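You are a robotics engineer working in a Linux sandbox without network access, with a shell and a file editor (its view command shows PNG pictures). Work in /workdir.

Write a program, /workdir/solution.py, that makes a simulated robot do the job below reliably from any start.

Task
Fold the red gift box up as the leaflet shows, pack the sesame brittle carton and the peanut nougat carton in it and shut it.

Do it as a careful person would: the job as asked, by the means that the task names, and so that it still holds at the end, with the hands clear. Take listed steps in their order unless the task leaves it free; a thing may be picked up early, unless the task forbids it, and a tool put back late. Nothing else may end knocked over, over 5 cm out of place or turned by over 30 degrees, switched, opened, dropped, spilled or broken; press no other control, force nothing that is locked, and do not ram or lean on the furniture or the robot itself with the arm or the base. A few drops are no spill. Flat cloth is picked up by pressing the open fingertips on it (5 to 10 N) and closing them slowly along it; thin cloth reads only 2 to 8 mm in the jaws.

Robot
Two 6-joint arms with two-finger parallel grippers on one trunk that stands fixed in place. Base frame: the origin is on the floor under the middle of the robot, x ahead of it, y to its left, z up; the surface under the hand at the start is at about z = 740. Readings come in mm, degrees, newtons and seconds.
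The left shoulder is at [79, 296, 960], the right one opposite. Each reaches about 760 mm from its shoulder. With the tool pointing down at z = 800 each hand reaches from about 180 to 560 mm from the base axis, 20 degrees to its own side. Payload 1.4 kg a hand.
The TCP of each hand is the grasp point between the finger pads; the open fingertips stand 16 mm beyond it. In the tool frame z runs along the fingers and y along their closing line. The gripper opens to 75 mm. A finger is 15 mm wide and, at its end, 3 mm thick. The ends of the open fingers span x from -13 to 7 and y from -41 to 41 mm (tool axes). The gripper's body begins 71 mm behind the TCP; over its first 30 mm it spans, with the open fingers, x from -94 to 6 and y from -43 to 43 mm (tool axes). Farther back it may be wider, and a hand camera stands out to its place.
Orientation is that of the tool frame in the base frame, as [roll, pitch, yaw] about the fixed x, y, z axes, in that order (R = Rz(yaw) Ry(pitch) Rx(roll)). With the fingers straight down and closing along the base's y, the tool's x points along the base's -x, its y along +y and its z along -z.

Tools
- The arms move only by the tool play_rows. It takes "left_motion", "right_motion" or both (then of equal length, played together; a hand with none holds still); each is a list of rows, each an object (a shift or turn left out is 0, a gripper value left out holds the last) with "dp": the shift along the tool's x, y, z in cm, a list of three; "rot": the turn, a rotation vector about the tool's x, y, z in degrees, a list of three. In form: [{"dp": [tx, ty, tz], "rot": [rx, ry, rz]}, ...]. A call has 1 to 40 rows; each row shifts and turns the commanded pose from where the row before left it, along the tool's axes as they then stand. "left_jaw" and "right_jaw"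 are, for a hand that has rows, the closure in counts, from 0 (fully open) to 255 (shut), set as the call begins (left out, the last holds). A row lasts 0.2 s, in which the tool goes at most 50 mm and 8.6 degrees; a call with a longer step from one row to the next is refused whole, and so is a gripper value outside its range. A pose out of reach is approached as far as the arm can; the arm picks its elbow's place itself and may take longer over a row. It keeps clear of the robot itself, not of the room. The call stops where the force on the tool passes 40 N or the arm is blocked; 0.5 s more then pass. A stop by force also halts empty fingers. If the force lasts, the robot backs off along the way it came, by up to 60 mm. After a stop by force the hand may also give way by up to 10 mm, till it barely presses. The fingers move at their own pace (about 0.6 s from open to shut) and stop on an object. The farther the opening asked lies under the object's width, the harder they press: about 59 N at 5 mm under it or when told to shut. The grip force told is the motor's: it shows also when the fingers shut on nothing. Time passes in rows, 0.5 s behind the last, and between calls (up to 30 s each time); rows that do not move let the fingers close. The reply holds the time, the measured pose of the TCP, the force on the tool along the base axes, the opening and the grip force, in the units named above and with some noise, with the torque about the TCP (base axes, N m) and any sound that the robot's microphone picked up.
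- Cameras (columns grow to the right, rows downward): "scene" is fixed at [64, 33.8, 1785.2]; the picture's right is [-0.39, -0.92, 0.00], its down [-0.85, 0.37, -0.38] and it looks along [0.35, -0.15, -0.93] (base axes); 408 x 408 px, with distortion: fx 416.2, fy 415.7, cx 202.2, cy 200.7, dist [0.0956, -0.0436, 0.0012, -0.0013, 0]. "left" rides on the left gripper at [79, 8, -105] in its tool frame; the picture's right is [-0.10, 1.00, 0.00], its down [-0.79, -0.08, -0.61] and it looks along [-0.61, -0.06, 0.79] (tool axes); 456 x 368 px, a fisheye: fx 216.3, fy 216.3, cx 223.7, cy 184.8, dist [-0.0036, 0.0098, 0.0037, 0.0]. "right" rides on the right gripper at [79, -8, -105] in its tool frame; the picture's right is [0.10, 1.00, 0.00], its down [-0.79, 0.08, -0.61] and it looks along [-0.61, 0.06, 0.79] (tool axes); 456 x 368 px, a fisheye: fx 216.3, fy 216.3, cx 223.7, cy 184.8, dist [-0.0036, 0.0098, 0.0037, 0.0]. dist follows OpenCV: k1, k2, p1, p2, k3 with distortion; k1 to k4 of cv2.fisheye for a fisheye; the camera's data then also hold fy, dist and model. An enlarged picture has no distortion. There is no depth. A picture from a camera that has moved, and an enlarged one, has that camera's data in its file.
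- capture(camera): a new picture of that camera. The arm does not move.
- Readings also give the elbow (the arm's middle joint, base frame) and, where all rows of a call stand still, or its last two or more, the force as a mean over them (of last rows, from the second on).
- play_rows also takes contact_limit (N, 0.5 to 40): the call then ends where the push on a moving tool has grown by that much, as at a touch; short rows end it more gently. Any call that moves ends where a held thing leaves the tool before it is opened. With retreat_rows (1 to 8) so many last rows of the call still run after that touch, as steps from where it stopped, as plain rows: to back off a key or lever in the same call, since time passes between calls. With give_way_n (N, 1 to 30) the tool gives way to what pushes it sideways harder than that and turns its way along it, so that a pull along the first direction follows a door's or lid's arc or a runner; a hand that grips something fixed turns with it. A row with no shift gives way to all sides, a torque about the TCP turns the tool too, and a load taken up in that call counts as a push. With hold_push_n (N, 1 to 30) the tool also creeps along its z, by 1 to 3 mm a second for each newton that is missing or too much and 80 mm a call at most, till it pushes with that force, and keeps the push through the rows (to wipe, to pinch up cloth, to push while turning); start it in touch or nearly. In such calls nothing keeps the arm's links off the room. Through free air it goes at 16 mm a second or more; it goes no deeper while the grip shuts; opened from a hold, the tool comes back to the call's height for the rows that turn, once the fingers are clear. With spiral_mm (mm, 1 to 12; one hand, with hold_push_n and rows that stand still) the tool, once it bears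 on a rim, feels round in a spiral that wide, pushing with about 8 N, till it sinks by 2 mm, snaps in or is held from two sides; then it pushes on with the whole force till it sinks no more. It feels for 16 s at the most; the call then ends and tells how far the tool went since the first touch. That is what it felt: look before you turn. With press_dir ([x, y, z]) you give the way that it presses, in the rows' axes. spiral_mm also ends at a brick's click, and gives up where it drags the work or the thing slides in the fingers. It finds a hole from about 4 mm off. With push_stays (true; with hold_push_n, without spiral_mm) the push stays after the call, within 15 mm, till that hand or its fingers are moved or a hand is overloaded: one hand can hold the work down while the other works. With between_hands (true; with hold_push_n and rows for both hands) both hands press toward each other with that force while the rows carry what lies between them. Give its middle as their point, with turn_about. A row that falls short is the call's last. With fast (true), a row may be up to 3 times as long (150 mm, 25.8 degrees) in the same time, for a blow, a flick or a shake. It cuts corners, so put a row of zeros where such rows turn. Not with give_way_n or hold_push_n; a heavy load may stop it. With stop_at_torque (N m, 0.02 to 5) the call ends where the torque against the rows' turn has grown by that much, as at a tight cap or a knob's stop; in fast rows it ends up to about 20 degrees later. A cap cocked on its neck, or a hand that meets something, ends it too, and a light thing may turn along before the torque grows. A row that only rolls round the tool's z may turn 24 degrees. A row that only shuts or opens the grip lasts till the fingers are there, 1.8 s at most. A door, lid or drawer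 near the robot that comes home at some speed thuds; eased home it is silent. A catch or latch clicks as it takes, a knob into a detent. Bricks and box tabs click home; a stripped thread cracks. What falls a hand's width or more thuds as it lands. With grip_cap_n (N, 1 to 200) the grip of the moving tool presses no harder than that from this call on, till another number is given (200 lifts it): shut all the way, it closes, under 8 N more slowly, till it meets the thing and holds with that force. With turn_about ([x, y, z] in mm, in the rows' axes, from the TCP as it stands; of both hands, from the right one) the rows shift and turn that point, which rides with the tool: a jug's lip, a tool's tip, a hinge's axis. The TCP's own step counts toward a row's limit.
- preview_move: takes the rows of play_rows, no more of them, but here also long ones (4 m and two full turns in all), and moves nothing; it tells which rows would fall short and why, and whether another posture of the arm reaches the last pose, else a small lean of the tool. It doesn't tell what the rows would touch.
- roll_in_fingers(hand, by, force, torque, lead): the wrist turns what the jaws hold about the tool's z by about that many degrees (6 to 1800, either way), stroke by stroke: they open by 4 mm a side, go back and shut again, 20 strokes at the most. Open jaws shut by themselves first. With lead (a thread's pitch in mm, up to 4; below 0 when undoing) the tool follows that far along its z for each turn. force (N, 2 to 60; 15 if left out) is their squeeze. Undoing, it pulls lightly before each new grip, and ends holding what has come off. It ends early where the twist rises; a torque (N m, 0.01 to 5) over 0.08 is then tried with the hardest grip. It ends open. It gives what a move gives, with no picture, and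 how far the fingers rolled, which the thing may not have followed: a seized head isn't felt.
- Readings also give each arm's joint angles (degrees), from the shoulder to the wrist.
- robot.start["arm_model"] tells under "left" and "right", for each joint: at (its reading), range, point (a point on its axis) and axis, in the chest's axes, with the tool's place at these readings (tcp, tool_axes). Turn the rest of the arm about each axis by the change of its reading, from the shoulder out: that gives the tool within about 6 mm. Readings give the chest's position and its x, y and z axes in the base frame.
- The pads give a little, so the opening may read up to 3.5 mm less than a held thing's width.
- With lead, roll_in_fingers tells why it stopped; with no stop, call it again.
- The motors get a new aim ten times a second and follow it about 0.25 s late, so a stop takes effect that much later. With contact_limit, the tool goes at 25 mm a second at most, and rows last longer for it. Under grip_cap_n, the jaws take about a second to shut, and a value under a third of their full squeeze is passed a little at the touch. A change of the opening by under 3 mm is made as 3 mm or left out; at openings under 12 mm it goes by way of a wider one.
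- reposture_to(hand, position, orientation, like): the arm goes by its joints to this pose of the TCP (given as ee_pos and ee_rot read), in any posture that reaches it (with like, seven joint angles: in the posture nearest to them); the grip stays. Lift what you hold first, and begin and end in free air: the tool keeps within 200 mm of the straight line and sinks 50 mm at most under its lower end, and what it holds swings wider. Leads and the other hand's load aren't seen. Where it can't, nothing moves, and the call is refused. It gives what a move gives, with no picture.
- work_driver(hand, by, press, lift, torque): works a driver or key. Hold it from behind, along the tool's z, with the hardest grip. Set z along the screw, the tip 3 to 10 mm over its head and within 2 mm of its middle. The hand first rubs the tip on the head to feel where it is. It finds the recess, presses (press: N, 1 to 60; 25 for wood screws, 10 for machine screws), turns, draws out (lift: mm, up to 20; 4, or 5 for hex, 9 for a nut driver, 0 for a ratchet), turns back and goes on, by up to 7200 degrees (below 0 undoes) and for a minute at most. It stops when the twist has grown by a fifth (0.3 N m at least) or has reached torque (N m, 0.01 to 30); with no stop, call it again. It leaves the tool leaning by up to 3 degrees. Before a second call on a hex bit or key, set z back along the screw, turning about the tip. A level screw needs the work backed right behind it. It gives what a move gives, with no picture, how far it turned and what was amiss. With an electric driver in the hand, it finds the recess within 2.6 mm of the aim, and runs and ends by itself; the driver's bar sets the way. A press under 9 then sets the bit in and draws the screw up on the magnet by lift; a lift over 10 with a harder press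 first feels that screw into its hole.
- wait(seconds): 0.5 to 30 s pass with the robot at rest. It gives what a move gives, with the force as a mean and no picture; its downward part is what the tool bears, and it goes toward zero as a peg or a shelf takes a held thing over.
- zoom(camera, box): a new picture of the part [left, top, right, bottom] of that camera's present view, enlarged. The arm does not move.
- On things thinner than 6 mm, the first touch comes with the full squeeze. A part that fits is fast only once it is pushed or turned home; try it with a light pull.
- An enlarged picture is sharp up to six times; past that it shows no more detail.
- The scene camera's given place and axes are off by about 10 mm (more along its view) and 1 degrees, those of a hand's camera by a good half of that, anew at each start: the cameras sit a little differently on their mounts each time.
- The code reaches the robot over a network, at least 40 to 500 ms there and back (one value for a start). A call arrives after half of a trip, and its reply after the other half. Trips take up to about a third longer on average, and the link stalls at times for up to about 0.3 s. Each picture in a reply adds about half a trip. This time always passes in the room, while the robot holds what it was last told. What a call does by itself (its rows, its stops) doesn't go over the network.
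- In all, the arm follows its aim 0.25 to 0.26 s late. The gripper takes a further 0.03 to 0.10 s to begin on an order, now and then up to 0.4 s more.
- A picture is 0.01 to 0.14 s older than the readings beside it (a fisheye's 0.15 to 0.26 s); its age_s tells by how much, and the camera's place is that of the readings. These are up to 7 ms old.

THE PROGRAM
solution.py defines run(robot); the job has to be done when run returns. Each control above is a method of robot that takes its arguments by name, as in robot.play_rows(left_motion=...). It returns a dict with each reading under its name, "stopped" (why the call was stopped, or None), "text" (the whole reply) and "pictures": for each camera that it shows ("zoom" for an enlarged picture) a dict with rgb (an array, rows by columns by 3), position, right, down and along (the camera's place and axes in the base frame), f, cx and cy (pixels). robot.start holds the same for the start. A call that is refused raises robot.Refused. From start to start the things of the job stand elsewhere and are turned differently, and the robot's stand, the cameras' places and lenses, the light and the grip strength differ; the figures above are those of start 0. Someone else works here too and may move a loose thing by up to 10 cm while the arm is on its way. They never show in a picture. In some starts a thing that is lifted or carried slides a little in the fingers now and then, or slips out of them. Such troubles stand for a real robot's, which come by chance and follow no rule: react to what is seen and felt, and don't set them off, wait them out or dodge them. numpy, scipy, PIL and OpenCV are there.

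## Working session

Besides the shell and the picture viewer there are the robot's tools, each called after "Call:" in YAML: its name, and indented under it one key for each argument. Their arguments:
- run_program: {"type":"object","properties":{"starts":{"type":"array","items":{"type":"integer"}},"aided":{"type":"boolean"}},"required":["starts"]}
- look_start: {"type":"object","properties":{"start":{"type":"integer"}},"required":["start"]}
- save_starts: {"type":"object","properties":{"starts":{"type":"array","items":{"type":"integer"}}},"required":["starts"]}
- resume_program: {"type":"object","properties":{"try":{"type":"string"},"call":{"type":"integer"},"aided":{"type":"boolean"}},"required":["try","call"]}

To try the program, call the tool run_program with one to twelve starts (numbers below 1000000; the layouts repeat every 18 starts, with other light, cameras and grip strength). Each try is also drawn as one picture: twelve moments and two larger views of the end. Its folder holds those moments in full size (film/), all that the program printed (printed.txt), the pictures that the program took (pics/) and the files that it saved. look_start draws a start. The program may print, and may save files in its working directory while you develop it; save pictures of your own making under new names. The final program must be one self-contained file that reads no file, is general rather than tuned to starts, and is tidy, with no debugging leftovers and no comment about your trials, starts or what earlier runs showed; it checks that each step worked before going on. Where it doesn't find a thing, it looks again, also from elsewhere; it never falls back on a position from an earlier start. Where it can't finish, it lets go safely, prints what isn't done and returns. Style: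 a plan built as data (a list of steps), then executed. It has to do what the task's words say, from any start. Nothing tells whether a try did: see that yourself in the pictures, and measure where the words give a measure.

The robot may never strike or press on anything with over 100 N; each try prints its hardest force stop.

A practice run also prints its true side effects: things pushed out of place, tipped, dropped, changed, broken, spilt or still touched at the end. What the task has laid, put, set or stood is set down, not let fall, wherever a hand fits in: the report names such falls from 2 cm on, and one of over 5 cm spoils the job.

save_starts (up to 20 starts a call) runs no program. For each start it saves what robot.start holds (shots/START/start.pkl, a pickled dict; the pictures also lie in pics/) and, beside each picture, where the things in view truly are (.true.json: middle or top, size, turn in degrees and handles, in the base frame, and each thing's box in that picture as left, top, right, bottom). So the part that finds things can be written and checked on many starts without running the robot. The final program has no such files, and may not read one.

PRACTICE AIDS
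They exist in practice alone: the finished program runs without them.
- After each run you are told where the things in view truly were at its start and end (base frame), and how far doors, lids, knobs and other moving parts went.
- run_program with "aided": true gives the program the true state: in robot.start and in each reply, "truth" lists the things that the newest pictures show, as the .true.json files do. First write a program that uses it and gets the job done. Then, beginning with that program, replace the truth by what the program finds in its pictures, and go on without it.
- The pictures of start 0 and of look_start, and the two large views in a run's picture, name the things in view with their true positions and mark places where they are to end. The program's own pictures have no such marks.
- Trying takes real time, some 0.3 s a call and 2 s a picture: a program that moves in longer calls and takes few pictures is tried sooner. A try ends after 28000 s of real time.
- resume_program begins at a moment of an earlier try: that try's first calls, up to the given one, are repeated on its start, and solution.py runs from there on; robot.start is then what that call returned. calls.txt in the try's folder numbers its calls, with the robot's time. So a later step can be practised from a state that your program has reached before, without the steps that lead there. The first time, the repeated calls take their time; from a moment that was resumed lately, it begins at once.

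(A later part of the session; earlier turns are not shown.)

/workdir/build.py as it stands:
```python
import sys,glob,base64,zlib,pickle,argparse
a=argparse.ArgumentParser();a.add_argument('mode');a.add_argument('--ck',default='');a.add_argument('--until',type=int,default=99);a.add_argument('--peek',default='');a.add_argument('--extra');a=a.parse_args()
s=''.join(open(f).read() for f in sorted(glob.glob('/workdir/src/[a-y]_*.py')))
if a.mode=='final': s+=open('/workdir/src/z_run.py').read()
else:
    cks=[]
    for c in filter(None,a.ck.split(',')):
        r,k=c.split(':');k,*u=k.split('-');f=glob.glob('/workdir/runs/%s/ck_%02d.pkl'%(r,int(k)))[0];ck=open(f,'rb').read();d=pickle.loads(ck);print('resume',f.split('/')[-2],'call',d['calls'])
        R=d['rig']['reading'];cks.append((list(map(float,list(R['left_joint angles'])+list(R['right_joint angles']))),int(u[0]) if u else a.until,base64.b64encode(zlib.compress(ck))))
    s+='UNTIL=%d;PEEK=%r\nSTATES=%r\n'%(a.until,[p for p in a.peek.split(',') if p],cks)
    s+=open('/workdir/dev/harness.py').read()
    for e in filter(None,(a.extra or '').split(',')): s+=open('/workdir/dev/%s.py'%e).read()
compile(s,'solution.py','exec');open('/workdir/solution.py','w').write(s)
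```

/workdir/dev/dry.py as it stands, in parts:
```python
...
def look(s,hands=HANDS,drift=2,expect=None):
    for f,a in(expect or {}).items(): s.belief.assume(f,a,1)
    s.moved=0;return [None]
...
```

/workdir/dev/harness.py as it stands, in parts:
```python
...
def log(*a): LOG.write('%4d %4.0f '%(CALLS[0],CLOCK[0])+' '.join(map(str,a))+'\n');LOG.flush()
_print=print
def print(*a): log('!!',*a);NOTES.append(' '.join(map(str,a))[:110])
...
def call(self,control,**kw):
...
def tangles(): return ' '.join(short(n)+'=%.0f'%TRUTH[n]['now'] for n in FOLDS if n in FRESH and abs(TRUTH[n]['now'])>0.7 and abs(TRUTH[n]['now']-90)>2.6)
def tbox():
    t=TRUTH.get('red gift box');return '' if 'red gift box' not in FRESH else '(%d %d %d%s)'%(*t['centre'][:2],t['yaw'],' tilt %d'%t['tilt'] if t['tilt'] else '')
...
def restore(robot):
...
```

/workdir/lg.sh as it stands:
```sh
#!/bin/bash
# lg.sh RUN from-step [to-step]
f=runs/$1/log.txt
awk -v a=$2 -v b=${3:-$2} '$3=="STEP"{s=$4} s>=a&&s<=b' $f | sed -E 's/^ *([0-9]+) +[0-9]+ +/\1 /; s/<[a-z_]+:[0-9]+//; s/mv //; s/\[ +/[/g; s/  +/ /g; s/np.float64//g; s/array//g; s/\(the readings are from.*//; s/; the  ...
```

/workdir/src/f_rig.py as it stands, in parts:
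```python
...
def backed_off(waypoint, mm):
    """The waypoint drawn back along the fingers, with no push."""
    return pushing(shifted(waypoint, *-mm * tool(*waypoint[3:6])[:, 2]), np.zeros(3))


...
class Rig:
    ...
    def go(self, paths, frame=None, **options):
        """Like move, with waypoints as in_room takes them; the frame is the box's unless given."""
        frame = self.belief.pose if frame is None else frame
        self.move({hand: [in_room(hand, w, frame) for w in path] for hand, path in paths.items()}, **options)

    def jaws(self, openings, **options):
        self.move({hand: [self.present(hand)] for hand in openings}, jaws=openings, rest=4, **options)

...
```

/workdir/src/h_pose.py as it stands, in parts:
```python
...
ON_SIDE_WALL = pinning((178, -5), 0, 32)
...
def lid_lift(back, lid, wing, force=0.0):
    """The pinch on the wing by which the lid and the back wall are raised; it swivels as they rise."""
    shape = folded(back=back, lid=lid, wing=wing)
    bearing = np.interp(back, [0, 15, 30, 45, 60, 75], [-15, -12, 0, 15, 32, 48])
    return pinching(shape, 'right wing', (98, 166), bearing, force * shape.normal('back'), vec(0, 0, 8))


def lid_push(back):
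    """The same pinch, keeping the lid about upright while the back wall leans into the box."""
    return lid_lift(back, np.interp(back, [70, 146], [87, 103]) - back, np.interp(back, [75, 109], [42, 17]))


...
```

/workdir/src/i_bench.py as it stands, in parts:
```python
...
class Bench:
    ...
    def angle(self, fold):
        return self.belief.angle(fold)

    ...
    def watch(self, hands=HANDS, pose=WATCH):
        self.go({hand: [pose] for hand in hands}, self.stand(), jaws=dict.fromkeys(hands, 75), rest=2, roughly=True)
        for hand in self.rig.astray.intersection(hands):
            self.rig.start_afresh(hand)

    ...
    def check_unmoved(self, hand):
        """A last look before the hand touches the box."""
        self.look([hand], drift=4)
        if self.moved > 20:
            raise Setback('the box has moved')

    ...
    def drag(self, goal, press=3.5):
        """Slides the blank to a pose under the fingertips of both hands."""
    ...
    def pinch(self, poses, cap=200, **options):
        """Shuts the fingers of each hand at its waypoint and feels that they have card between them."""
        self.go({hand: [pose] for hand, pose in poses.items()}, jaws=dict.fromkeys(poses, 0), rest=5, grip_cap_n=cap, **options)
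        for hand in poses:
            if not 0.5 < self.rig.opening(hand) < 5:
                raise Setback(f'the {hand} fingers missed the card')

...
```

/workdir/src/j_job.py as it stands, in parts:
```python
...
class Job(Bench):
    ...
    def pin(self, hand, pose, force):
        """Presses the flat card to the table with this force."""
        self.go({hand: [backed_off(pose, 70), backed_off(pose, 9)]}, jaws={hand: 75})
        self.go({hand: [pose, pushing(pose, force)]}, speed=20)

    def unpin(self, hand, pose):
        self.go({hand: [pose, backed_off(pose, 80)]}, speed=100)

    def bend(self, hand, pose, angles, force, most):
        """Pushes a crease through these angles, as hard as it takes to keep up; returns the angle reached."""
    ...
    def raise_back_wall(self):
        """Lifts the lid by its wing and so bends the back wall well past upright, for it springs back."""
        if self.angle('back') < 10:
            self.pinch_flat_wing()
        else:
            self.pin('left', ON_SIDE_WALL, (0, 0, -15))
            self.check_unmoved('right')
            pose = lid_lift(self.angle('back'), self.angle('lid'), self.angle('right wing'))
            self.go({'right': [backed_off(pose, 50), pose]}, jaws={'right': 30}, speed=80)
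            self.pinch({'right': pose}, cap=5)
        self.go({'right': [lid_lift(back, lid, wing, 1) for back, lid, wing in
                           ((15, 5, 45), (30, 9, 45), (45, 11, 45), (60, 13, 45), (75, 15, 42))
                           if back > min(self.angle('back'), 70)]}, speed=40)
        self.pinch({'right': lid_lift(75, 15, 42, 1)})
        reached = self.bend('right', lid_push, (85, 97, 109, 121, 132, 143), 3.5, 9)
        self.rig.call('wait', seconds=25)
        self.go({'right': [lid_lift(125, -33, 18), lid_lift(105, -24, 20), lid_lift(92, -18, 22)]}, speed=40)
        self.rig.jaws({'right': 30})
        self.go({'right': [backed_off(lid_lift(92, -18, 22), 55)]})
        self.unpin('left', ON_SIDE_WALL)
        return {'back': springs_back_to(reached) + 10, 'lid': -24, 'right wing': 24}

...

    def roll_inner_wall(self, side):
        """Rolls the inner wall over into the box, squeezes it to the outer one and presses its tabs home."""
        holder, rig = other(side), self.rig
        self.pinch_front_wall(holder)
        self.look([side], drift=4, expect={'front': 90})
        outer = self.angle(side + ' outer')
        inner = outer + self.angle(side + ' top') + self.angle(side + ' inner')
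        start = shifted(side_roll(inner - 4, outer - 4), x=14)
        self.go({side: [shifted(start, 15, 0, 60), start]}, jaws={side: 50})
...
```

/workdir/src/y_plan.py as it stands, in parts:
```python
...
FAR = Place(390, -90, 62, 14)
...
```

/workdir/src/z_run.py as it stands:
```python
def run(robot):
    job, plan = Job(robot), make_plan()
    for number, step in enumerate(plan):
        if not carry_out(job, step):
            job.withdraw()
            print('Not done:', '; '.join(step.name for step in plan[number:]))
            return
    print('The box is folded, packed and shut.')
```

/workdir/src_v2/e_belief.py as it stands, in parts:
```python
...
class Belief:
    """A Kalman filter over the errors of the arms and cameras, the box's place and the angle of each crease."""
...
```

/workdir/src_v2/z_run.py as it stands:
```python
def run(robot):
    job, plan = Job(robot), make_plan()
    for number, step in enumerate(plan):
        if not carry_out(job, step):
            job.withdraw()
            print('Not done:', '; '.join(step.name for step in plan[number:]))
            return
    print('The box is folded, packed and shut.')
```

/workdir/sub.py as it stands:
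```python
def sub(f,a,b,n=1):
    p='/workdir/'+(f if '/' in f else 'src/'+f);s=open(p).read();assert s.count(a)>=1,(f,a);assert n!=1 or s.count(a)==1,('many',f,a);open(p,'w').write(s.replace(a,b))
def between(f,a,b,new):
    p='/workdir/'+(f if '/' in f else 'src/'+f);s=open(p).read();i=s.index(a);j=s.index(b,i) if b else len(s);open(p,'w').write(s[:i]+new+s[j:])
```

```bash
cd /workdir; W=230 ./lg.sh 066_start14 13 | head -75 | sed -E 's/roll_inner_wall/R/; s/(ro|rt|ri|rfe|rbe|rw|lid)=[-0-9/*]+ ?//g'
```

```text
351 STEP 13 roll the left inner wall in
352 pinch_front_wall:1431 r[46 -55 100] d[2 -2 -4] F[3 -3 0] o40.0 
353 peek front=87 back=75 lo=46 lt=7 li=1 lfe=84 (350 -8 -90)
354 pinch_front_wall:1432 r[46 -55 37] d[2 0 -3] F[0 0 0] o40.0 
355 peek front=87 back=75 lo=46 lt=7 li=1 lfe=84 (350 -8 -90)
356 pinch:1423 r[46 -54 37] d[2 1 -3] F[1 -1 1] o1.4 g54 
357 look R:1625 l 0.92 [352.5 -7.5 270.6] (349 -9 -90) back=75/75 lo=46/46 lt=5/7 li=5/1 lfe=83/87 lbe=81 
358 R:1629 l[-193 -18 57] d[0 0 -4] F[0 0 2] o49.7 
359 peek back=75 lo=46 lt=7 li=1 lfe=86 lbe=80 (349 -9 -90 tilt 1)
360 R:1630 l[-84 -18 90] d[-2 -1 -4] F[-3 -2 0] o49.7 
361 peek back=75 lt=17 li=10 (350 -9 -90 tilt 1)
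362 bend:1481 l[-72 -18 82] d[-1 -1 -5] F[-4 -3 0] o49.7 
363 peek back=75 lt=37 li=14 lbe=93 (350 -9 -90 tilt 1)
364 bend:1481 l[-64 -19 71] d[-2 -2 -4] F[-3 -1 1] o49.7 
365 peek back=75 lt=58 li=14 lbe=97 (350 -9 -90)
366 bend:1481 l[-60 -19 59] d[-3 -1 -3] F[-4 -2 2] o49.7 
367 peek back=75 lt=61 li=34 lbe=98 (350 -9 -90)
368 bend:1481 l[-61 -19 45] d[1 1 0] F[-1 -2 3] o49.7 
369 peek back=75 lt=52 li=61 lbe=96 (350 -10 -90)
370 bend:1481 l[-66 -19 34] d[4 2 0] F[0 0 2] o49.7 
371 peek back=75 lt=47 li=81 lbe=93 (350 -10 -90)
372 R:1633 l[-68 -20 24] d[5 2 6] F[-3 -3 6] o26.3 g3 
373 peek back=75 lt=40 li=108 (349 -10 -90)
374 R:1634 l[-73 -20 17] d[5 2 14] F[0 0 1] o12.1 g13 stopped in row 2 (left hand): the held thing left the tool
375 peek back=76 lt=46 li=122 (349 -11 -90)
375 !! roll the left inner wall in: a move fell short (stopped in row 2 (left hand): the held thing left the tool
376 withdraw:1230 l[-69 -17 30] d[1 1 0] F[0 0 0] o32.0 r[50 -51 33] d[0 0 0] F[0 0 -1] o21.4 
377 withdraw:1234 l[-69 -30 79] d[-2 -1 -3] F[1 1 -2] o32.0 
378 withdraw:1235 l[-69 -30 160] d[-1 -1 -1] F[0 1 -2] o32.0 
379 withdraw:1234 r[73 -51 77] d[2 0 1] F[-1 -1 -2] o21.4 
380 withdraw:1235 r[73 -51 160] d[1 0 0] F[-1 0 -1] o21.4 
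381 watch:1161 l[-150 -40 150] d[1 2 0] F[0 2 0] o74.5 r[150 -40 150] d[1 0 2] F[0 2 1] o74.9 
385 look find_box:1195 lr 0.81 [348.2 -12. 275.1] (345 -12 -86) back=75 lo=123/51* lt=-1/30* li=5/66* lfe=83/85 lbe=81/80 
385 !! again roll the left inner wall in
386 pinch_front_wall:1431 r[46 -55 100] d[1 -3 -4] F[2 -3 -1] o40.0 
387 peek front=87 back=76 lo=51 lt=30 li=66 lfe=85 (345 -12 -86)
388 pinch_front_wall:1432 r[46 -55 37] d[0 -2 -1] F[0 0 1] o40.0 
389 peek front=87 back=76 lo=51 lt=30 li=66 lfe=85 (345 -12 -86)
390 pinch:1423 r[46 -54 37] d[0 -2 -1] F[1 -2 0] o1.6 g54 
391 look R:1625 l 0.81 [341.6 -9.3 276. ] (338 -11 -84) back=75/76 lo=124/51* lt=-0/30* li=12/66* lfe=83/88 lbe=81 
392 R:1629 l[-60 -18 77] d[-1 0 -1] F[0 1 2] o49.5 
393 peek back=76 lo=49 lt=32 li=74 lfe=87 lbe=80 (339 -11 -84)
394 R:1630 l[-69 -18 79] d[-2 -2 -4] F[-2 -2 0] o49.5 
395 peek back=76 lo=49 lt=30 li=67 lfe=87 lbe=80 (339 -11 -84)
396 bend:1481 l[-64 -19 71] d[-3 -2 -4] F[-3 -2 1] o49.7 
397 peek back=76 lo=49 lt=35 li=78 lfe=87 lbe=81 (339 -11 -84)
398 bend:1481 l[-60 -19 59] d[-5 -1 7] F[-6 -4 12] o49.7 
399 peek back=76 lo=49 lt=39 li=74 lfe=87 lbe=82 (339 -11 -84)
400 bend:1481 l[-60 -19 59] d[-6 -2 6] F[-6 -3 12] o49.7 
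401 peek back=76 lo=48 lt=40 li=74 lfe=87 lbe=81 (339 -11 -84)
402 bend:1481 l[-60 -19 59] d[-6 -1 6] F[-5 -3 11] o49.7 
403 peek back=76 lo=48 lt=40 li=73 lfe=87 lbe=81 (339 -11 -84)
404 bend:1481 l[-61 -19 45] d[-8 -2 16] F[-6 -5 24] o49.7 
405 peek back=77 lo=43 lt=57 li=57 lfe=87 lbe=73 (339 -11 -84)
406 bend:1481 l[-61 -19 45] d[-27 -3 -7] F[0 1 2] o49.7 
407 peek back=83 lo=13 lt=48 lfe=84 lbe=78 (339 -11 -84)
408 bend:1481 l[-66 -19 34] d[-22 -5 -8] F[0 1 2] o49.7 ["left hand out of reach, approached as far as the arm can: row 2 (row 2: the arm would meet the robot's body; short by 4.0 mm and 1.0 degrees)"]
409 peek back=82 lo=6 lt=46 li=105 lfe=84 lbe=80 (339 -11 -84)
411 !! roll the left inner wall in: a move fell short (out of reach)
412 withdraw:1230 l[-87 -25 26] d[0 0 0] F[0 1 1] o69.7 r[49 -49 36] d[0 0 0] F[1 0 1] o21.6 
413 withdraw:1234 l[-93 -41 73] d[0 -1 -1] F[-1 0 -2] o69.7 
414 withdraw:1235 l[-93 -41 160] d[-1 -2 -1] F[0 1 -2] o69.7 
415 withdraw:1234 r[73 -50 80] d[1 -1 0] F[-1 -1 -2] o21.6 
416 withdraw:1235 r[73 -50 160] d[1 0 0] F[0 -2 -2] o21.6 
417 watch:1161 l[-150 -40 150] d[1 0 0] F[1 0 0] o74.5 r[150 -40 150] d[1 1 2] F[-1 1 0] o74.3 
421 look find_box:1195 lr 0.85 [347.3 -12.6 279.1] (343 -13 -81) back=80 lo=16/14 lt=-3/30* li=95/66* lfe=83/84 lbe=82/80 
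423 look arrange:1386 lr 0.89 [347.6 -12.8 279. ] (343 -13 -81) back=80 lo=16/14 lt=1/30* li=95/66* lfe=83/84 lbe=82/80 
424 pinch_front_wall:1431 r[46 -54 100] d[-1 -2 -3] F[1 -3 0] o40.3 
425 pinch_front_wall:1432 r[46 -54 37] d[0 -2 0] F[0 -1 1] o40.3 
426 pinch:1423 r[46 -54 37] d[1 -2 -2] F[1 -2 0] o1.6 g54 
427 pull:1444 r[25 -54 39] d[0 0 1] F[0 2 0] o1.4 g54 
428 free_front_wall:1436 r[46 -54 37] d[1 -1 -2] F[0 0 1] o39.4 
429 free_front_wall:1437 r[46 -54 105] d[2 -1 -1] F[0 -2 -3] o39.4 
430 watch:1161 r[150 -40 150] d[0 1 3] F[-2 2 0] o74.5 
431 watch:1161 l[-150 -40 150] d[1 -2 -4] F[1 -1 -1] o74.5 r[150 -40 150] d[0 1 3] F[0 0 -1] o74.5 
```

```bash
cd /workdir; W=150 ./lg.sh 064_start14 4 | sed -n '18,60p'; grep -n "back=" runs/064_start14/log.txt | sed -E 's/.*look ([a-z_]+).*(back=[0-9/*]+).*/\1 \2/' | grep back= | head -30 | tr '\n' ';'
```

```text
208 bend:1481 r[92 23 103] d[1 -1 7] F[4 5 5] o1.1 g54 
209 bend:1481 r[92 10 97] d[3 -12 -1] F[4 1 5] o1.1 g54 
210 bend:1481 r[92 0 90] d[4 -9 -1] F[4 3 6] o1.1 g54 
211 bend:1481 r[92 -10 81] d[5 -3 3] F[7 0 7] o1.1 g54 
213 raise_back_wall:1556 r[92 56 107] d[3 0 4] F[2 -6 1] o1.1 g53 
214 raise_back_wall:1557 r[92 56 107] d[4 1 4] F[0 0 0] o30.1 
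215 raise_back_wall:1558 r[126 54 150] d[3 1 -2] F[0 0 -2] o30.1 
216 unpin:1474 l[-216 -5 71] d[-2 -1 -1] F[1 0 -1] o74.7 
217 watch:1161 l[-150 -40 150] d[0 1 2] F[-1 1 0] o74.7 r[150 -40 150] d[2 0 1] F[0 2 0] o74.5 
219 look lr 0.96 [395.4 -5.3 269.5] (391 -6 -91) front=20 back=82 lid=-19 rw=23/23
195: 219  407   look  lr 0.96 [395.4  -5.3 269.5] (391 -6 -91) front=20 back=82 lid=-19 rw=23/23;check_unmoved back=82;208: 233  457   look  lr 0.89 [398.   -5.2 270.1] (393 -6 -90) front=84 back=81 lid=-18 rw=22/23;arrange back=81;drag back=81;arrange back=77;arrange back=76;drag back=76;arrange back=76;check_unmoved back=76;239: 270  516   look  lr 0.92 [362.1  -2.5 269.7] (357 -3 -90) front=82 back=67 lid=-22 rbe=82/81 rw=23/23;check_unmoved back=67;252: 283  548   look  lr 0.95 [363.   -4.3 269.5] (358 -5 -90) front=71 back=67 lid=-23 rfe=88/84 rbe=82/81 rw=23/23;check_unmoved back=67;265: 296  580   look  lr 0.94 [364.6  -2.7 269.7] (359 -3 -90) front=71 back=68 lid=-23 lbe=82/80 rfe=87/84 rbe=81/81 rw=23/23;check_unmoved back=68;278: 309  612   look  lr 0.95 [364.8  -1.3 269.8] (360 -2 -90) front=73 back=68 lid=-23 lfe=86/84 lbe=81/80 rfe=87/84 rbe=81/81 rw=23/23;check_unmoved back=68;290: 321  638   look  lr 0.93 [365.4  -1.2 269.9] (360 -1 -90) front=73 back=83 lid=-23 lfe=86/84 lbe=82/80 rfe=87/84 rbe=81/81 rw=23/23;raise_side_wall back=80/77;305: 336  671   look  lr 0.94 [358.2  -4.8 269. ] (353 -5 -91) front=87 back=77 lid=-25 lfe=85/83 lbe=81/80 ro=47/46 rt=3/6 ri=5/1 rfe=87/84 rbe=82/81 rw=22/23;raise_side_wall back=77/76;320: 351  703   look  lr 0.96 [354.9  -7.5 269.7] (350 -8 -90) back=76 lid=-25 lo=46/46 lt=5/7 li=7/1* lfe=83/84 lbe=81/80 ro=45/45 rt=3/6 ri=5/1 rfe=87/84 rbe=82/81 rw=23/23;roll_inner_wall back=75/75;find_box back=75/76;find_box back=75/76;find_box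 back=75/76;find_box back=75/76;find_box back=75;find_box back=75;
```

```bash
cd /workdir; cat > dev/jo.py <<'EOF'
JOINTS=True
EOF
cat > /tmp/e2.py <<'EOF'
import sys;sys.path.insert(0,'/workdir')
from sub import *
sub('j_job.py',"(85, 97, 109, 121, 132, 143), 3.5, 9)\n        self.rig.call('wait', seconds=25)","(85, 97, 109, 121, 132, 143, 154), 3.5, 9)\n        self.rig.call('wait', seconds=25)")
sub('h_pose.py',"np.interp(back, [70, 146], [87, 103])","np.interp(back, [70, 146, 158], [87, 103, 111])")
EOF
python3 /tmp/e2.py; bash dev/dry2.sh 312,0,0/390,0,0 "raise the back" 2>&1 | cut -c1-330; python3 build.py dev --ck 064_start14:4-6 --peek raise_back_wall,raise_front_wall --extra jo
```

```text
=== box 312.0 0.0 0.0
=== box 390.0 0.0 0.0
raise the back wall 214 | ; l 70-LAG=-0@pin:1471
resume 064_start14 call 191
```

Call:
resume_program:
  try: "064_start14"
  call: 191
  aided: true

```text
start 14: the program ran to its end; ended at 465 s after 70 calls; force stops 0; side effects: none; picture: runs/067_start14/film.png
truly, at the start (base frame, mm): red gift box middle [423.0, 9.0, 741.0], turned -83.0 degrees; sesame brittle carton middle [407.0, 272.0, 749.0], turned 161.0 degrees; red gift box inside top [427.0, 9.0, 742.0], turned -83.0 degrees; peanut nougat carton middle [515.0, 231.0, 749.0], turned -90.0 degrees; price ticket middle [436.0, -440.0, 768.0], turned -90.0 degrees; ticket rest middle [435.0, -440.0, 749.0], turned -90.0 degrees; catch cup middle [385.0, -549.0, 757.0], turned -82.0 degrees; wheel housing middle [515.0, -540.0, 783.0], turned -96.0 degrees; red gift box left inner wall middle [403.0, 177.0, 741.0], turned to 0.0 degrees (shut 90.0, open 0.0); red gift box left wall top middle [406.0, 147.0, 741.0], turned to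 0.0 degrees (shut 90.0, open 0.0); red gift box left front ear middle [331.0, 98.0, 741.0], turned to -0.0 degrees (shut 90.0, open 0.0); red gift box left outer wall middle [410.0, 116.0, 741.0], turned to -0.0 degrees (shut 90.0, open 0.0); green lead middle [422.0, 440.0, 742.0]; dispenser stand middle [483.0, -680.0, 790.0], turned -90.0 degrees; red gift box left back ear middle [491.0, 117.0, 741.0], turned to 0.0 degrees (shut 90.0, open 0.0); red gift box front wall middle [342.0, -1.0, 741.0], turned to 0.0 degrees (shut 90.0, open 0.0)
truly, at the end (base frame, mm): red gift box middle [392.0, -7.0, 741.0], turned -90.0 degrees; sesame brittle carton middle [402.0, 319.0, 749.0], turned 180.0 degrees; red gift box inside top [396.0, -7.0, 742.0], turned -90.0 degrees; peanut nougat carton middle [551.0, 266.0, 749.0], turned -30.0 degrees; red gift box right lid wing middle [460.0, -97.0, 852.0], turned to 22.7 degrees (shut 90.0, open 0.0); red gift box right front ear middle [336.0, -106.0, 768.0], turned to -0.8 degrees (shut 90.0, open 0.0); red gift box left lid wing middle [469.0, 84.0, 849.0], turned to 0.0 degrees (shut 90.0, open 0.0); red gift box left front ear middle [337.0, 93.0, 768.0], turned to -0.8 degrees (shut 90.0, open 0.0); red gift box right inner wall middle [391.0, -177.0, 741.0], turned to -0.0 degrees (shut 90.0, open 0.0); red gift box right wall top middle [391.0, -146.0, 741.0], turned to 0.2 degrees (shut 90.0, open 0.0); red gift box left inner wall middle [393.0, 163.0, 741.0], turned to 0.4 degrees (shut 90.0, open 0.0); red gift box left wall top middle [393.0, 132.0, 741.0], turned to -0.4 degrees (shut 90.0, open 0.0); red gift box right outer wall middle [392.0, -115.0, 741.0], turned to 0.0 degrees (shut 90.0, open 0.0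); red gift box left outer wall middle [393.0, 100.0, 741.0], turned to 0.0 degrees (shut 90.0, open 0.0); red gift box left back ear middle [453.0, 91.0, 768.0], turned to -13.2 degrees (shut 90.0, open 0.0); red gift box right back ear middle [452.0, -106.0, 768.0], turned to -13.2 degrees (shut 90.0, open 0.0)
truly, parts that move: red gift box left inner wall turns from 90 (shut) to 0 (open) degrees: 0 at the start, -0.3 to 0.5 on the way, 0.4 at the end; red gift box left wall top turns from 90 (shut) to 0 (open) degrees: 0 at the start, -0.4 to 1.9 on the way, -0.4 at the end; red gift box left front ear turns from 90 (shut) to 0 (open) degrees: -0 at the start, -7.8 to 2.5 on the way, -0.8 at the end; red gift box left outer wall turns from 90 (shut) to 0 (open) degrees: -0 at the start, -0.1 to 3.9 on the way, 0 at the end; red gift box left back ear turns from 90 (shut) to 0 (open) degrees: 0 at the start, -27.6 to 0.1 on the way, -13.2 at the end; red gift box front wall turns from 90 (shut) to 0 (open) degrees: 0 at the start, 0 to 144.8 on the way, 86.4 at the end; red gift box right front ear turns from 90 (shut) to 0 (open) degrees: -0 at the start, -7.8 to 0.2 on the way, -0.8 at the end; red gift box right inner wall turns from 90 (shut) to 0 (open) degrees: 0 at the start, 0 to 0 on the way, -0 at the end
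OK step 5 t=464 real=184
```

```bash
cd /workdir; W=200 ./lg.sh 067_start14 4 5 | grep -A1 -E "bend|raise_back_wall:155[3-9]|look" | grep -v '^--' | sed -E 's/\(.([lr]).,/\1/; s/\. / /g; s/\.\]/]/g' | head -60
```

```text
196 look check_unmoved:1186 r 0.99 [395.5 -4.8 269.3] (390 -6 -91) front=21 rw=10/10
197 pinch_flat_wing:1530 r[117 166 17] d[0 -3 -3] F[0 -4 2] o24.5 
211 bend:1481 r[89 45 106] d[-3 3 9] F[1 2 1] o1.1 g54 
212 peek back=78 lid=8 lo=2 lt=1 lfe=1 lbe=-1 rw=36 (390 -6 -91 tilt 4) r ([21., 16., 121., 4., 67., -23]), ([22., 17., 121., 5., 69., -25]))
213 bend:1481 r[91 34 106] d[-2 4 11] F[1 2 3] o1.1 g54 
214 peek lid=2 lo=2 lt=2 lfe=1 lbe=-2 rw=27 (390 -6 -91 tilt 4) r ([20., 15., 123., 5., 62., -33]), ([21., 16., 123., 6., 64., -34]))
215 bend:1481 r[91 34 106] d[-2 1 10] F[2 4 4] o1.1 g54 
216 peek lid=-1 lo=2 lt=2 lfe=1 lbe=-2 rw=26 (390 -6 -91 tilt 4) r ([20., 15., 123., 6., 62., -33]), ([21., 16., 123., 6., 64., -34]))
217 bend:1481 r[92 23 103] d[-1 -3 7] F[4 0 5] o1.1 g54 
218 peek lid=-14 lo=3 lt=1 lfe=1 lbe=-3 rw=18 (390 -6 -91 tilt 4) r ([20., 14., 125., 8., 58., -43]), ([20., 15., 124., 8., 60., -44]))
219 bend:1481 r[92 10 97] d[2 -8 3] F[4 2 4] o1.1 g54 
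220 peek lid=-35 lo=4 lfe=2 lbe=-5 rw=18 (390 -6 -91 tilt 3) r ([21., 12., 131., 3., 60., -42]), ([22., 13., 131., 1., 61., -43]))
221 bend:1481 r[92 0 90] d[3 -8 0] F[4 3 6] o1.1 g54 
222 peek lid=-46 lo=4 lfe=2 lbe=-6 ro=-2 rbe=-4 rw=18 (390 -6 -91 tilt 4) r ([22., 10., 136., -3., 61., -42]), ([23., 11., 136., -5., 63., -43]))
223 bend:1481 r[92 -10 81] d[4 -3 4] F[6 1 7] o1.1 g54 
224 peek lid=-46 lo=3 lfe=2 lbe=-9 ro=-2 rbe=-8 rw=18 (390 -6 -91 tilt 3) r ([23., 9., 141., -10., 63., -41]), ([24., 11., 141., -12., 64., -42]))
225 bend:1481 r[92 -20 69] d[8 0 0] F[9 -3 11] o1.1 g54 
226 peek lid=-41 lfe=1 lbe=-14 rbe=-14 rw=19 (390 -6 -91) r ([26., 10., 150., -25., 68., -41]), ([27., 11., 150., -26., 68., -42]))
228 raise_back_wall:1556 r[92 56 107] d[8 -4 -3] F[2 -6 2] o1.1 g54 
229 peek lid=-16 lfe=1 lbe=-13 rbe=-13 rw=23 (390 -6 -91) r ([16., 33., 93., 40., 55., -40]), ([16., 33., 92., 39., 54., -40]))
230 raise_back_wall:1557 r[92 56 107] d[7 -3 -2] F[1 -4 0] o30.1 
231 peek lid=-19 lfe=1 lbe=-13 rbe=-13 rw=23 (390 -6 -91) r ([16., 33., 93., 40., 55., -39]), ([16., 33., 92., 39., 54., -40]))
232 raise_back_wall:1558 r[126 54 150] d[3 1 -2] F[0 -1 -1] o30.1 
233 peek lid=-19 lfe=1 lbe=-13 rbe=-13 rw=23 (390 -6 -91) r ([11., 29., 89., 51., 53., -46]), ([12., 29., 89., 51., 53., -45]))
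238 look lr 0.84 [394.2 -5.5 269.1] (390 -6 -91) front=20 back=86 lid=-17 lbe=-0/-13* rbe=0/-13* rw=22/23
238 STEP 5 raise the front wall
243 look check_unmoved:1186 r 0.85 [394.8 -5.6 269.2] (390 -7 -91) front=21 back=86 lid=-17 lbe=-0/-13* rbe=0/-13* rw=22/23
244 raise_front_wall:1565 r[30 -119 12] d[1 1 -2] F[0 0 1] o0.0 g42 
248 bend:1481 r[30 -29 40] d[2 4 -1] F[3 -4 0] o0.0 g42 
249 peek front=126 back=87 lid=-19 lfe=1 lbe=-13 rbe=-13 (392 -7 -90) r ([51., 28., 120., 8., 103., -40]), ([51., 28., 119., 9., 103., -40]))
250 bend:1481 r[30 -21 34] d[2 3 -2] F[3 -3 1] o0.0 g41 
251 peek front=139 back=87 lid=-19 lfe=-1 lbe=-13 rfe=-1 rbe=-13 (392 -7 -90) r ([50., 31., 118., 8., 103., -41]), ([50., 30., 118., 8., 103., -41]))
252 bend:1481 r[30 -16 28] d[2 0 1] F[3 -5 5] o0.0 g42 
253 peek front=144 back=87 lid=-19 lfe=-5 lbe=-13 rfe=-5 rbe=-13 (392 -7 -90) r ([49., 31., 118., 8., 103., -42]), ([50., 32., 118., 7., 102., -42]))
261 look lr 0.82 [397.1 -5.6 269.7] (392 -7 -90) front=83 back=86 lid=-17 lbe=-0/-13* rbe=0/-13* rw=22/23
261 END True 5
```

```bash
cd /workdir; cat > dev/k3.py <<'EOF'
def show(job,tag):
    job.rig.call('capture',camera='scene');job.rig.call('capture',camera='left');log('RES',tag,'back=%.1f'%TRUTH['back']['now'],'back' in FRESH,tangles(),tbox());NOTES.append('%s back=%.1f'%(tag,TRUTH['back']['now']))
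def again(self,angles,hold,most):
    self.pin('left', ON_SIDE_WALL, (0, 0, -15))
    self.check_unmoved('right')
    pose = lid_lift(self.angle('back'), self.angle('lid'), self.angle('right wing'))
    self.go({'right': [backed_off(pose, 50), pose]}, jaws={'right': 30}, speed=80)
    self.pinch({'right': pose})
    reached = self.bend('right', lid_push, angles, 3.5, most);show(self,'peak')
    for k in range(hold): self.rig.call('wait', seconds=30)
    self.go({'right': [lid_lift(125, -33, 18), lid_lift(105, -24, 20), lid_lift(92, -18, 22)]}, speed=40)
    self.rig.jaws({'right': 30})
    self.go({'right': [backed_off(lid_lift(92, -18, 22), 55)]})
    self.unpin('left', ON_SIDE_WALL);self.watch();self.look(drift=4,expect={'back':86,'lid':-20});show(self,'rest')
def run(robot):
    job,_=restore(robot);rig=job.rig;job.place=FAR
    try:
        again(job,(97,109,121,132,143),1,9)
        again(job,(97,109,121,132,143),4,9)
        again(job,(97,109,121,132,143,152,158),1,12)
        for k in(1,-1): job.drag(job.belief.pose+[20*k,0,0]);job.belief.mean[Belief.BOX]+=[20*k,0,0];job.watch();job.look(drift=8);show(job,'drag')
    except Exception: log(traceback.format_exc());NOTES.append(traceback.format_exc()[-300:])
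    _print(' | '.join(NOTES)[:900])
EOF
python3 build.py dev --ck 064_start14:5 --extra k3
```

```text
resume 064_start14 call 219
```

Call:
resume_program:
  try: "064_start14"
  call: 219
  aided: true

```text
start 14: the program ran to its end; ended at 716 s after 99 calls; force stops 0; side effects: none; picture: runs/068_start14/film.png
truly, at the start (base frame, mm): red gift box middle [423.0, 9.0, 741.0], turned -83.0 degrees; sesame brittle carton middle [407.0, 272.0, 749.0], turned 161.0 degrees; red gift box inside top [427.0, 9.0, 742.0], turned -83.0 degrees; peanut nougat carton middle [515.0, 231.0, 749.0], turned -90.0 degrees; price ticket middle [436.0, -440.0, 768.0], turned -90.0 degrees; ticket rest middle [435.0, -440.0, 749.0], turned -90.0 degrees; catch cup middle [385.0, -549.0, 757.0], turned -82.0 degrees; wheel housing middle [515.0, -540.0, 783.0], turned -96.0 degrees; red gift box left inner wall middle [403.0, 177.0, 741.0], turned to 0.0 degrees (shut 90.0, open 0.0); red gift box left wall top middle [406.0, 147.0, 741.0], turned to 0.0 degrees (shut 90.0, open 0.0); red gift box left front ear middle [331.0, 98.0, 741.0], turned to -0.0 degrees (shut 90.0, open 0.0); red gift box left outer wall middle [410.0, 116.0, 741.0], turned to -0.0 degrees (shut 90.0, open 0.0); green lead middle [422.0, 440.0, 742.0]; dispenser stand middle [483.0, -680.0, 790.0], turned -90.0 degrees; red gift box left back ear middle [491.0, 117.0, 741.0], turned to 0.0 degrees (shut 90.0, open 0.0); red gift box front wall middle [342.0, -1.0, 741.0], turned to 0.0 degrees (shut 90.0, open 0.0)
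truly, at the end (base frame, mm): red gift box middle [394.0, -9.0, 741.0], turned -91.0 degrees; sesame brittle carton middle [402.0, 319.0, 749.0], turned 180.0 degrees; red gift box inside top [398.0, -9.0, 742.0], turned -91.0 degrees; peanut nougat carton middle [551.0, 266.0, 749.0], turned -30.0 degrees; red gift box right lid wing middle [467.0, -100.0, 851.0], turned to 21.8 degrees (shut 90.0, open 0.0); red gift box left lid wing middle [477.0, 82.0, 847.0], turned to 0.1 degrees (shut 90.0, open 0.0); red gift box left front ear middle [316.0, 92.0, 752.0], turned to 1.0 degrees (shut 90.0, open 0.0); red gift box right front ear middle [314.0, -107.0, 752.0], turned to 0.1 degrees (shut 90.0, open 0.0); red gift box left inner wall middle [396.0, 161.0, 741.0], turned to 0.1 degrees (shut 90.0, open 0.0); red gift box left wall top middle [395.0, 130.0, 741.0], turned to -0.1 degrees (shut 90.0, open 0.0); red gift box right inner wall middle [391.0, -178.0, 741.0], turned to 0.1 degrees (shut 90.0, open 0.0); red gift box right wall top middle [392.0, -148.0, 741.0], turned to -0.0 degrees (shut 90.0, open 0.0); red gift box left outer wall middle [395.0, 99.0, 741.0], turned to 0.0 degrees (shut 90.0, open 0.0); red gift box right outer wall middle [392.0, -116.0, 741.0], turned to 0.0 degrees (shut 90.0, open 0.0); red gift box left back ear middle [458.0, 88.0, 768.0], turned to -19.8 degrees (shut 90.0, open 0.0); red gift box right back ear middle [456.0, -108.0, 768.0], turned to -19.8 degrees (shut 90.0, open 0.0)
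truly, parts that move: red gift box left inner wall turns from 90 (shut) to 0 (open) degrees: 0 at the start, -0.3 to 0.7 on the way, 0.1 at the end; red gift box left wall top turns from 90 (shut) to 0 (open) degrees: 0 at the start, -0.5 to 1.6 on the way, -0.1 at the end; red gift box left front ear turns from 90 (shut) to 0 (open) degrees: -0 at the start, -0 to 2.3 on the way, 1 at the end; red gift box left outer wall turns from 90 (shut) to 0 (open) degrees: -0 at the start, -1 to 3.7 on the way, 0 at the end; red gift box left back ear turns from 90 (shut) to 0 (open) degrees: 0 at the start, -38.6 to 0.1 on the way, -19.8 at the end; red gift box front wall turns from 90 (shut) to 0 (open) degrees: 0 at the start, 0 to 22.9 on the way, 22.6 at the end; red gift box right front ear turns from 90 (shut) to 0 (open) degrees: 0.2 at the start, 0.1 to 0.2 on the way, 0.1 at the end; red gift box right inner wall turns from 90 (shut) to 0 (open) degrees: 0 at the start, 0 to 0.1 on the way, 0.1 at the end
peak back=82.6 | rest back=88.0 | peak back=81.8 | rest back=87.1 | peak back=81.2 | rest back=89.3 | drag back=89.3 | drag back=89.3
```

```bash
cd /workdir; grep -E "RES|bend" runs/068_start14/log.txt | cut -c1-170
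```

```text
 225  421   mv bend:1481<again:1907  r[ 91  34 106] d[  1 -17  -6] F[-1  4  1] o1.1 g54  
 226  422   mv bend:1481<again:1907  r[ 92  23 103] d[ -1 -10  -4] F[-2  1  0] o1.1 g53  
 227  423   mv bend:1481<again:1907  r[92 10 97] d[-1 -3 -1] F[-1  4  0] o1.1 g54  
 228  424   mv bend:1481<again:1907  r[92  0 90] d[-1  2  2] F[-1  3  2] o1.1 g54  
 229  425   mv bend:1481<again:1907  r[ 92 -10  81] d[-1  2  3] F[0 1 2] o1.1 g54  
 231  425 RES peak back=82.6 False lid=-36 lfe=1 lbe=-1 rbe=-2 rw=17 (391 -6 -91)
 241  468 RES rest back=88.0 False lfe=1 lbe=-1 rbe=-1 rw=22 (391 -6 -91)
 247  482   mv bend:1481<again:1907  r[ 91  34 106] d[  0 -17  -5] F[-1  3  2] o1.1 g54  
 248  484   mv bend:1481<again:1907  r[ 92  23 103] d[ -1 -10  -4] F[-3  6 -2] o1.1 g54  
 249  484   mv bend:1481<again:1907  r[92 10 97] d[-1 -3 -1] F[-1  4 -1] o1.1 g54  
 250  486   mv bend:1481<again:1907  r[92  0 90] d[0 2 2] F[-1  3  0] o1.1 g54  
 251  487   mv bend:1481<again:1907  r[ 92 -10  81] d[0 2 3] F[0 3 1] o1.1 g53  
 253  487 RES peak back=81.8 False lid=-36 lfe=1 lbe=-2 rbe=-2 rw=17 (391 -6 -91)
 266  621 RES rest back=87.1 False lfe=1 lbe=-1 rbe=-1 rw=23 (390 -7 -91)
 272  636   mv bend:1481<again:1907  r[ 91  34 106] d[  1 -17  -6] F[-1  3  2] o1.1 g54  
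 273  637   mv bend:1481<again:1907  r[ 92  23 103] d[  0 -10  -5] F[-3  2 -2] o1.1 g54  
 274  638   mv bend:1481<again:1907  r[92 10 97] d[ 0 -3 -2] F[-1  5 -1] o1.1 g54  
 275  639   mv bend:1481<again:1907  r[92  0 90] d[1 2 2] F[-2  2  0] o1.1 g55  
 276  640   mv bend:1481<again:1907  r[ 92 -10  81] d[0 4 4] F[0 3 1] o1.1 g54  
 277  641   mv bend:1481<again:1907  r[ 92 -10  81] d[1 3 3] F[0 3 0] o1.1 g54  
 278  642   mv bend:1481<again:1907  r[ 92 -18  72] d[0 4 5] F[3 1 8] o1.1 g54  
 279  643   mv bend:1481<again:1907  r[ 92 -18  72] d[0 2 4] F[1 2 5] o1.1 g54  
 280  644   mv bend:1481<again:1907  r[ 92 -24  65] d[1 3 6] F[ 5 -4 15] o1.1 g54  
 281  645   mv bend:1481<again:1907  r[ 92 -24  65] d[0 3 5] F[ 5 -3 11] o1.1 g55  
 282  646   mv bend:1481<again:1907  r[ 92 -24  65] d[0 2 4] F[ 3 -3 10] o1.1 g54  
 284  646 RES peak back=81.2 False lid=-38 lbe=-24 rbe=-24 rw=17 (391 -7 -91)
 294  689 RES rest back=89.3 False lfe=1 lbe=-20 rbe=-20 rw=22 (391 -7 -91)
 306  702 RES drag back=89.3 False lfe=1 lbe=-20 rbe=-20 rw=22 (404 -8 -90)
 318  715 RES drag back=89.3 False lid=-22 lfe=1 lbe=-20 rbe=-20 rw=22 (394 -9 -91)
```

```bash
cd /workdir; grep -E "look" runs/068_start14/log.txt | cut -c1-170; python3 - <<'EOF'
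import pickle,sys
sys.path.insert(0,'/workdir')
import json,glob
for f in sorted(glob.glob('/workdir/runs/068_start14/pics/*.json'))[-6:]: print(f)
EOF
```

```text
 222  413   look check_unmoved:1186<again:1903 r 0.97 [395.9  -5.1 269.6] (391 -6 -91) front=20 back=81 lid=-19 rw=23/23
 239  468   look again:1912 lr 0.96 [395.5  -5.8 269.5] (391 -6 -91) front=20 back=81 lid=-19 rw=22/22
 244  474   look check_unmoved:1186<again:1903 r 0.97 [395.3  -5.7 269.5] (391 -6 -91) front=20 back=81 lid=-20 rw=22/22
 264  621   look again:1912 lr 0.96 [394.8  -5.7 269.3] (390 -7 -91) front=20 back=82 lid=-18 rw=22/23
 269  628   look check_unmoved:1186<again:1903 r 0.97 [395.1  -6.8 269.3] (390 -7 -91) front=20 back=81 lid=-19 rw=22/23
 292  689   look again:1912 lr 0.84 [395.6  -6.2 269.3] (391 -7 -91) front=20 lid=-19 lbe=-0/-20* rbe=-0/-20* rw=21/22
 297  693   look drag:1413 lr 0.82 [396.9  -6.4 269.3] (391 -7 -91) front=22 lid=-19 lbe=-0/-20* rbe=-0/-20* rw=22/22
 304  702   look  lr 0.80 [408.3  -6.9 269.7] (404 -8 -90) front=22 back=86 lid=-20 lbe=-0/-20* rbe=-0/-20* rw=21/22
 309  705   look drag:1413 lr 0.84 [409.2  -7.4 269.7] (404 -8 -90) front=23/23 back=85 lid=-20 lbe=-0/-20* rbe=-0/-20* rw=21/22
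 316  715   look  lr 0.83 [397.9  -8.1 269.2] (394 -9 -91) front=22 back=84 lid=-20/-22 lbe=-0/-20* rbe=-0/-20* rw=21/22
/workdir/runs/068_start14/pics/354_left.json
/workdir/runs/068_start14/pics/355_right.json
/workdir/runs/068_start14/pics/361_left.json
/workdir/runs/068_start14/pics/362_right.json
/workdir/runs/068_start14/pics/363_scene.json
/workdir/runs/068_start14/pics/364_left.json
```

```bash
cd /workdir; cat src/e_belief.py | sed -n '1,75p'
```

```text
# ---------------------------------------------------------------- what the pictures have shown so far

class Belief:
    """A Kalman filter over the errors of the arms and cameras, the box's place and the angle of each crease."""
    ARM = {'left': slice(0, 18), 'right': slice(18, 36)}
    BOX, ANGLES, BLANK = slice(36, 39), slice(39, None), slice(36, None)

    def __init__(self, arms):
        self.arms = arms
        self.mean = vec(ARM_ERROR, ARM_ERROR, np.zeros(3 + len(FOLDS)))
        self.cov = np.diag(vec(ARM_SPREAD, ARM_SPREAD, 50, 50, 20, [0.3] * len(FOLDS)) ** 2)
        for hand in HANDS:
            arms[hand].error = self.mean[self.ARM[hand]]

    @property
    def pose(self):
        return self.mean[self.BOX].copy()

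    @property
    def origin(self):
        return vec(self.mean[self.BOX][:2], TABLE)

    @property
    def yaw(self):
        return self.mean[self.BOX][2]

    @property
    def shape(self):
        return Shape(self.mean[self.ANGLES])

    def angle(self, fold):
        return self.mean[self.ANGLES][FOLDS.index(fold)]

    def to_box(self, point):
        return (point - self.origin) @ turn(UP, self.yaw)

    def assume(self, fold, angle, spread):
        """Forgets a crease's angle and takes this one."""
        i = self.ANGLES.start + FOLDS.index(fold)
        self.cov[i, :] = self.cov[:, i] = 0
        self.mean[i], self.cov[i, i] = angle, spread ** 2

    def loosen(self, mm):
        """The box may have slid by about so much, and the creases that are bent may have crept."""
        bent = np.abs(self.mean[self.ANGLES]) > 3
        self.cov[self.BLANK, self.BLANK] += np.diag(vec(mm, mm, mm / 2.5, 1.2 * bent)) ** 2

    def camera(self, shot):
        """A shot's camera in the room: place, axes, and how these shift and turn with the state."""
        jac = np.zeros((6, len(self.mean)))
        arm = self.arms[shot.camera]
        p, rot, points, axes = arm.true_chain(shot.q, shot.lead)
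        given = rot @ shot.mount[1]
        place = p + rot @ shot.mount[0] + given @ arm.error[12:15]
        part = jac[:, self.ARM[shot.camera]]
        part[:3, :6], part[3:, :6] = np.radians(np.cross(axes, place - points)).T, axes.T
        part[:3, 6:9] = part[3:, 9:12] = np.eye(3)
        part[:3, 9:12] = np.radians(np.cross(np.eye(3), place - points[0])).T
        part[:3, 12:15] = part[3:, 15:18] = given
        return place, given @ matrix(arm.error[15:18]), jac

    def put_in_room(self, shots):
        for shot in shots:
            shot.place, shot.rot, _ = self.camera(shot)

    def set_view(self, shot, local=np.zeros(6)):
        """Puts the shot's camera into the box frame and tells how it moves there with the state."""
        place, rot, jac = self.camera(shot)
        jac[:2, self.BOX.start:self.BOX.start + 2] = -np.eye(2)
        jac[:, self.BOX.start + 2] = -vec(np.radians(np.cross(UP, place - self.origin)), UP)
        back = turn(UP, -self.yaw)
        shot.place, shot.rot = self.to_box(place) + local[:3], matrix(local[3:]) @ back @ rot
        return np.vstack([back @ jac[:3], back @ jac[3:]])

    def fit(self, shot):
```

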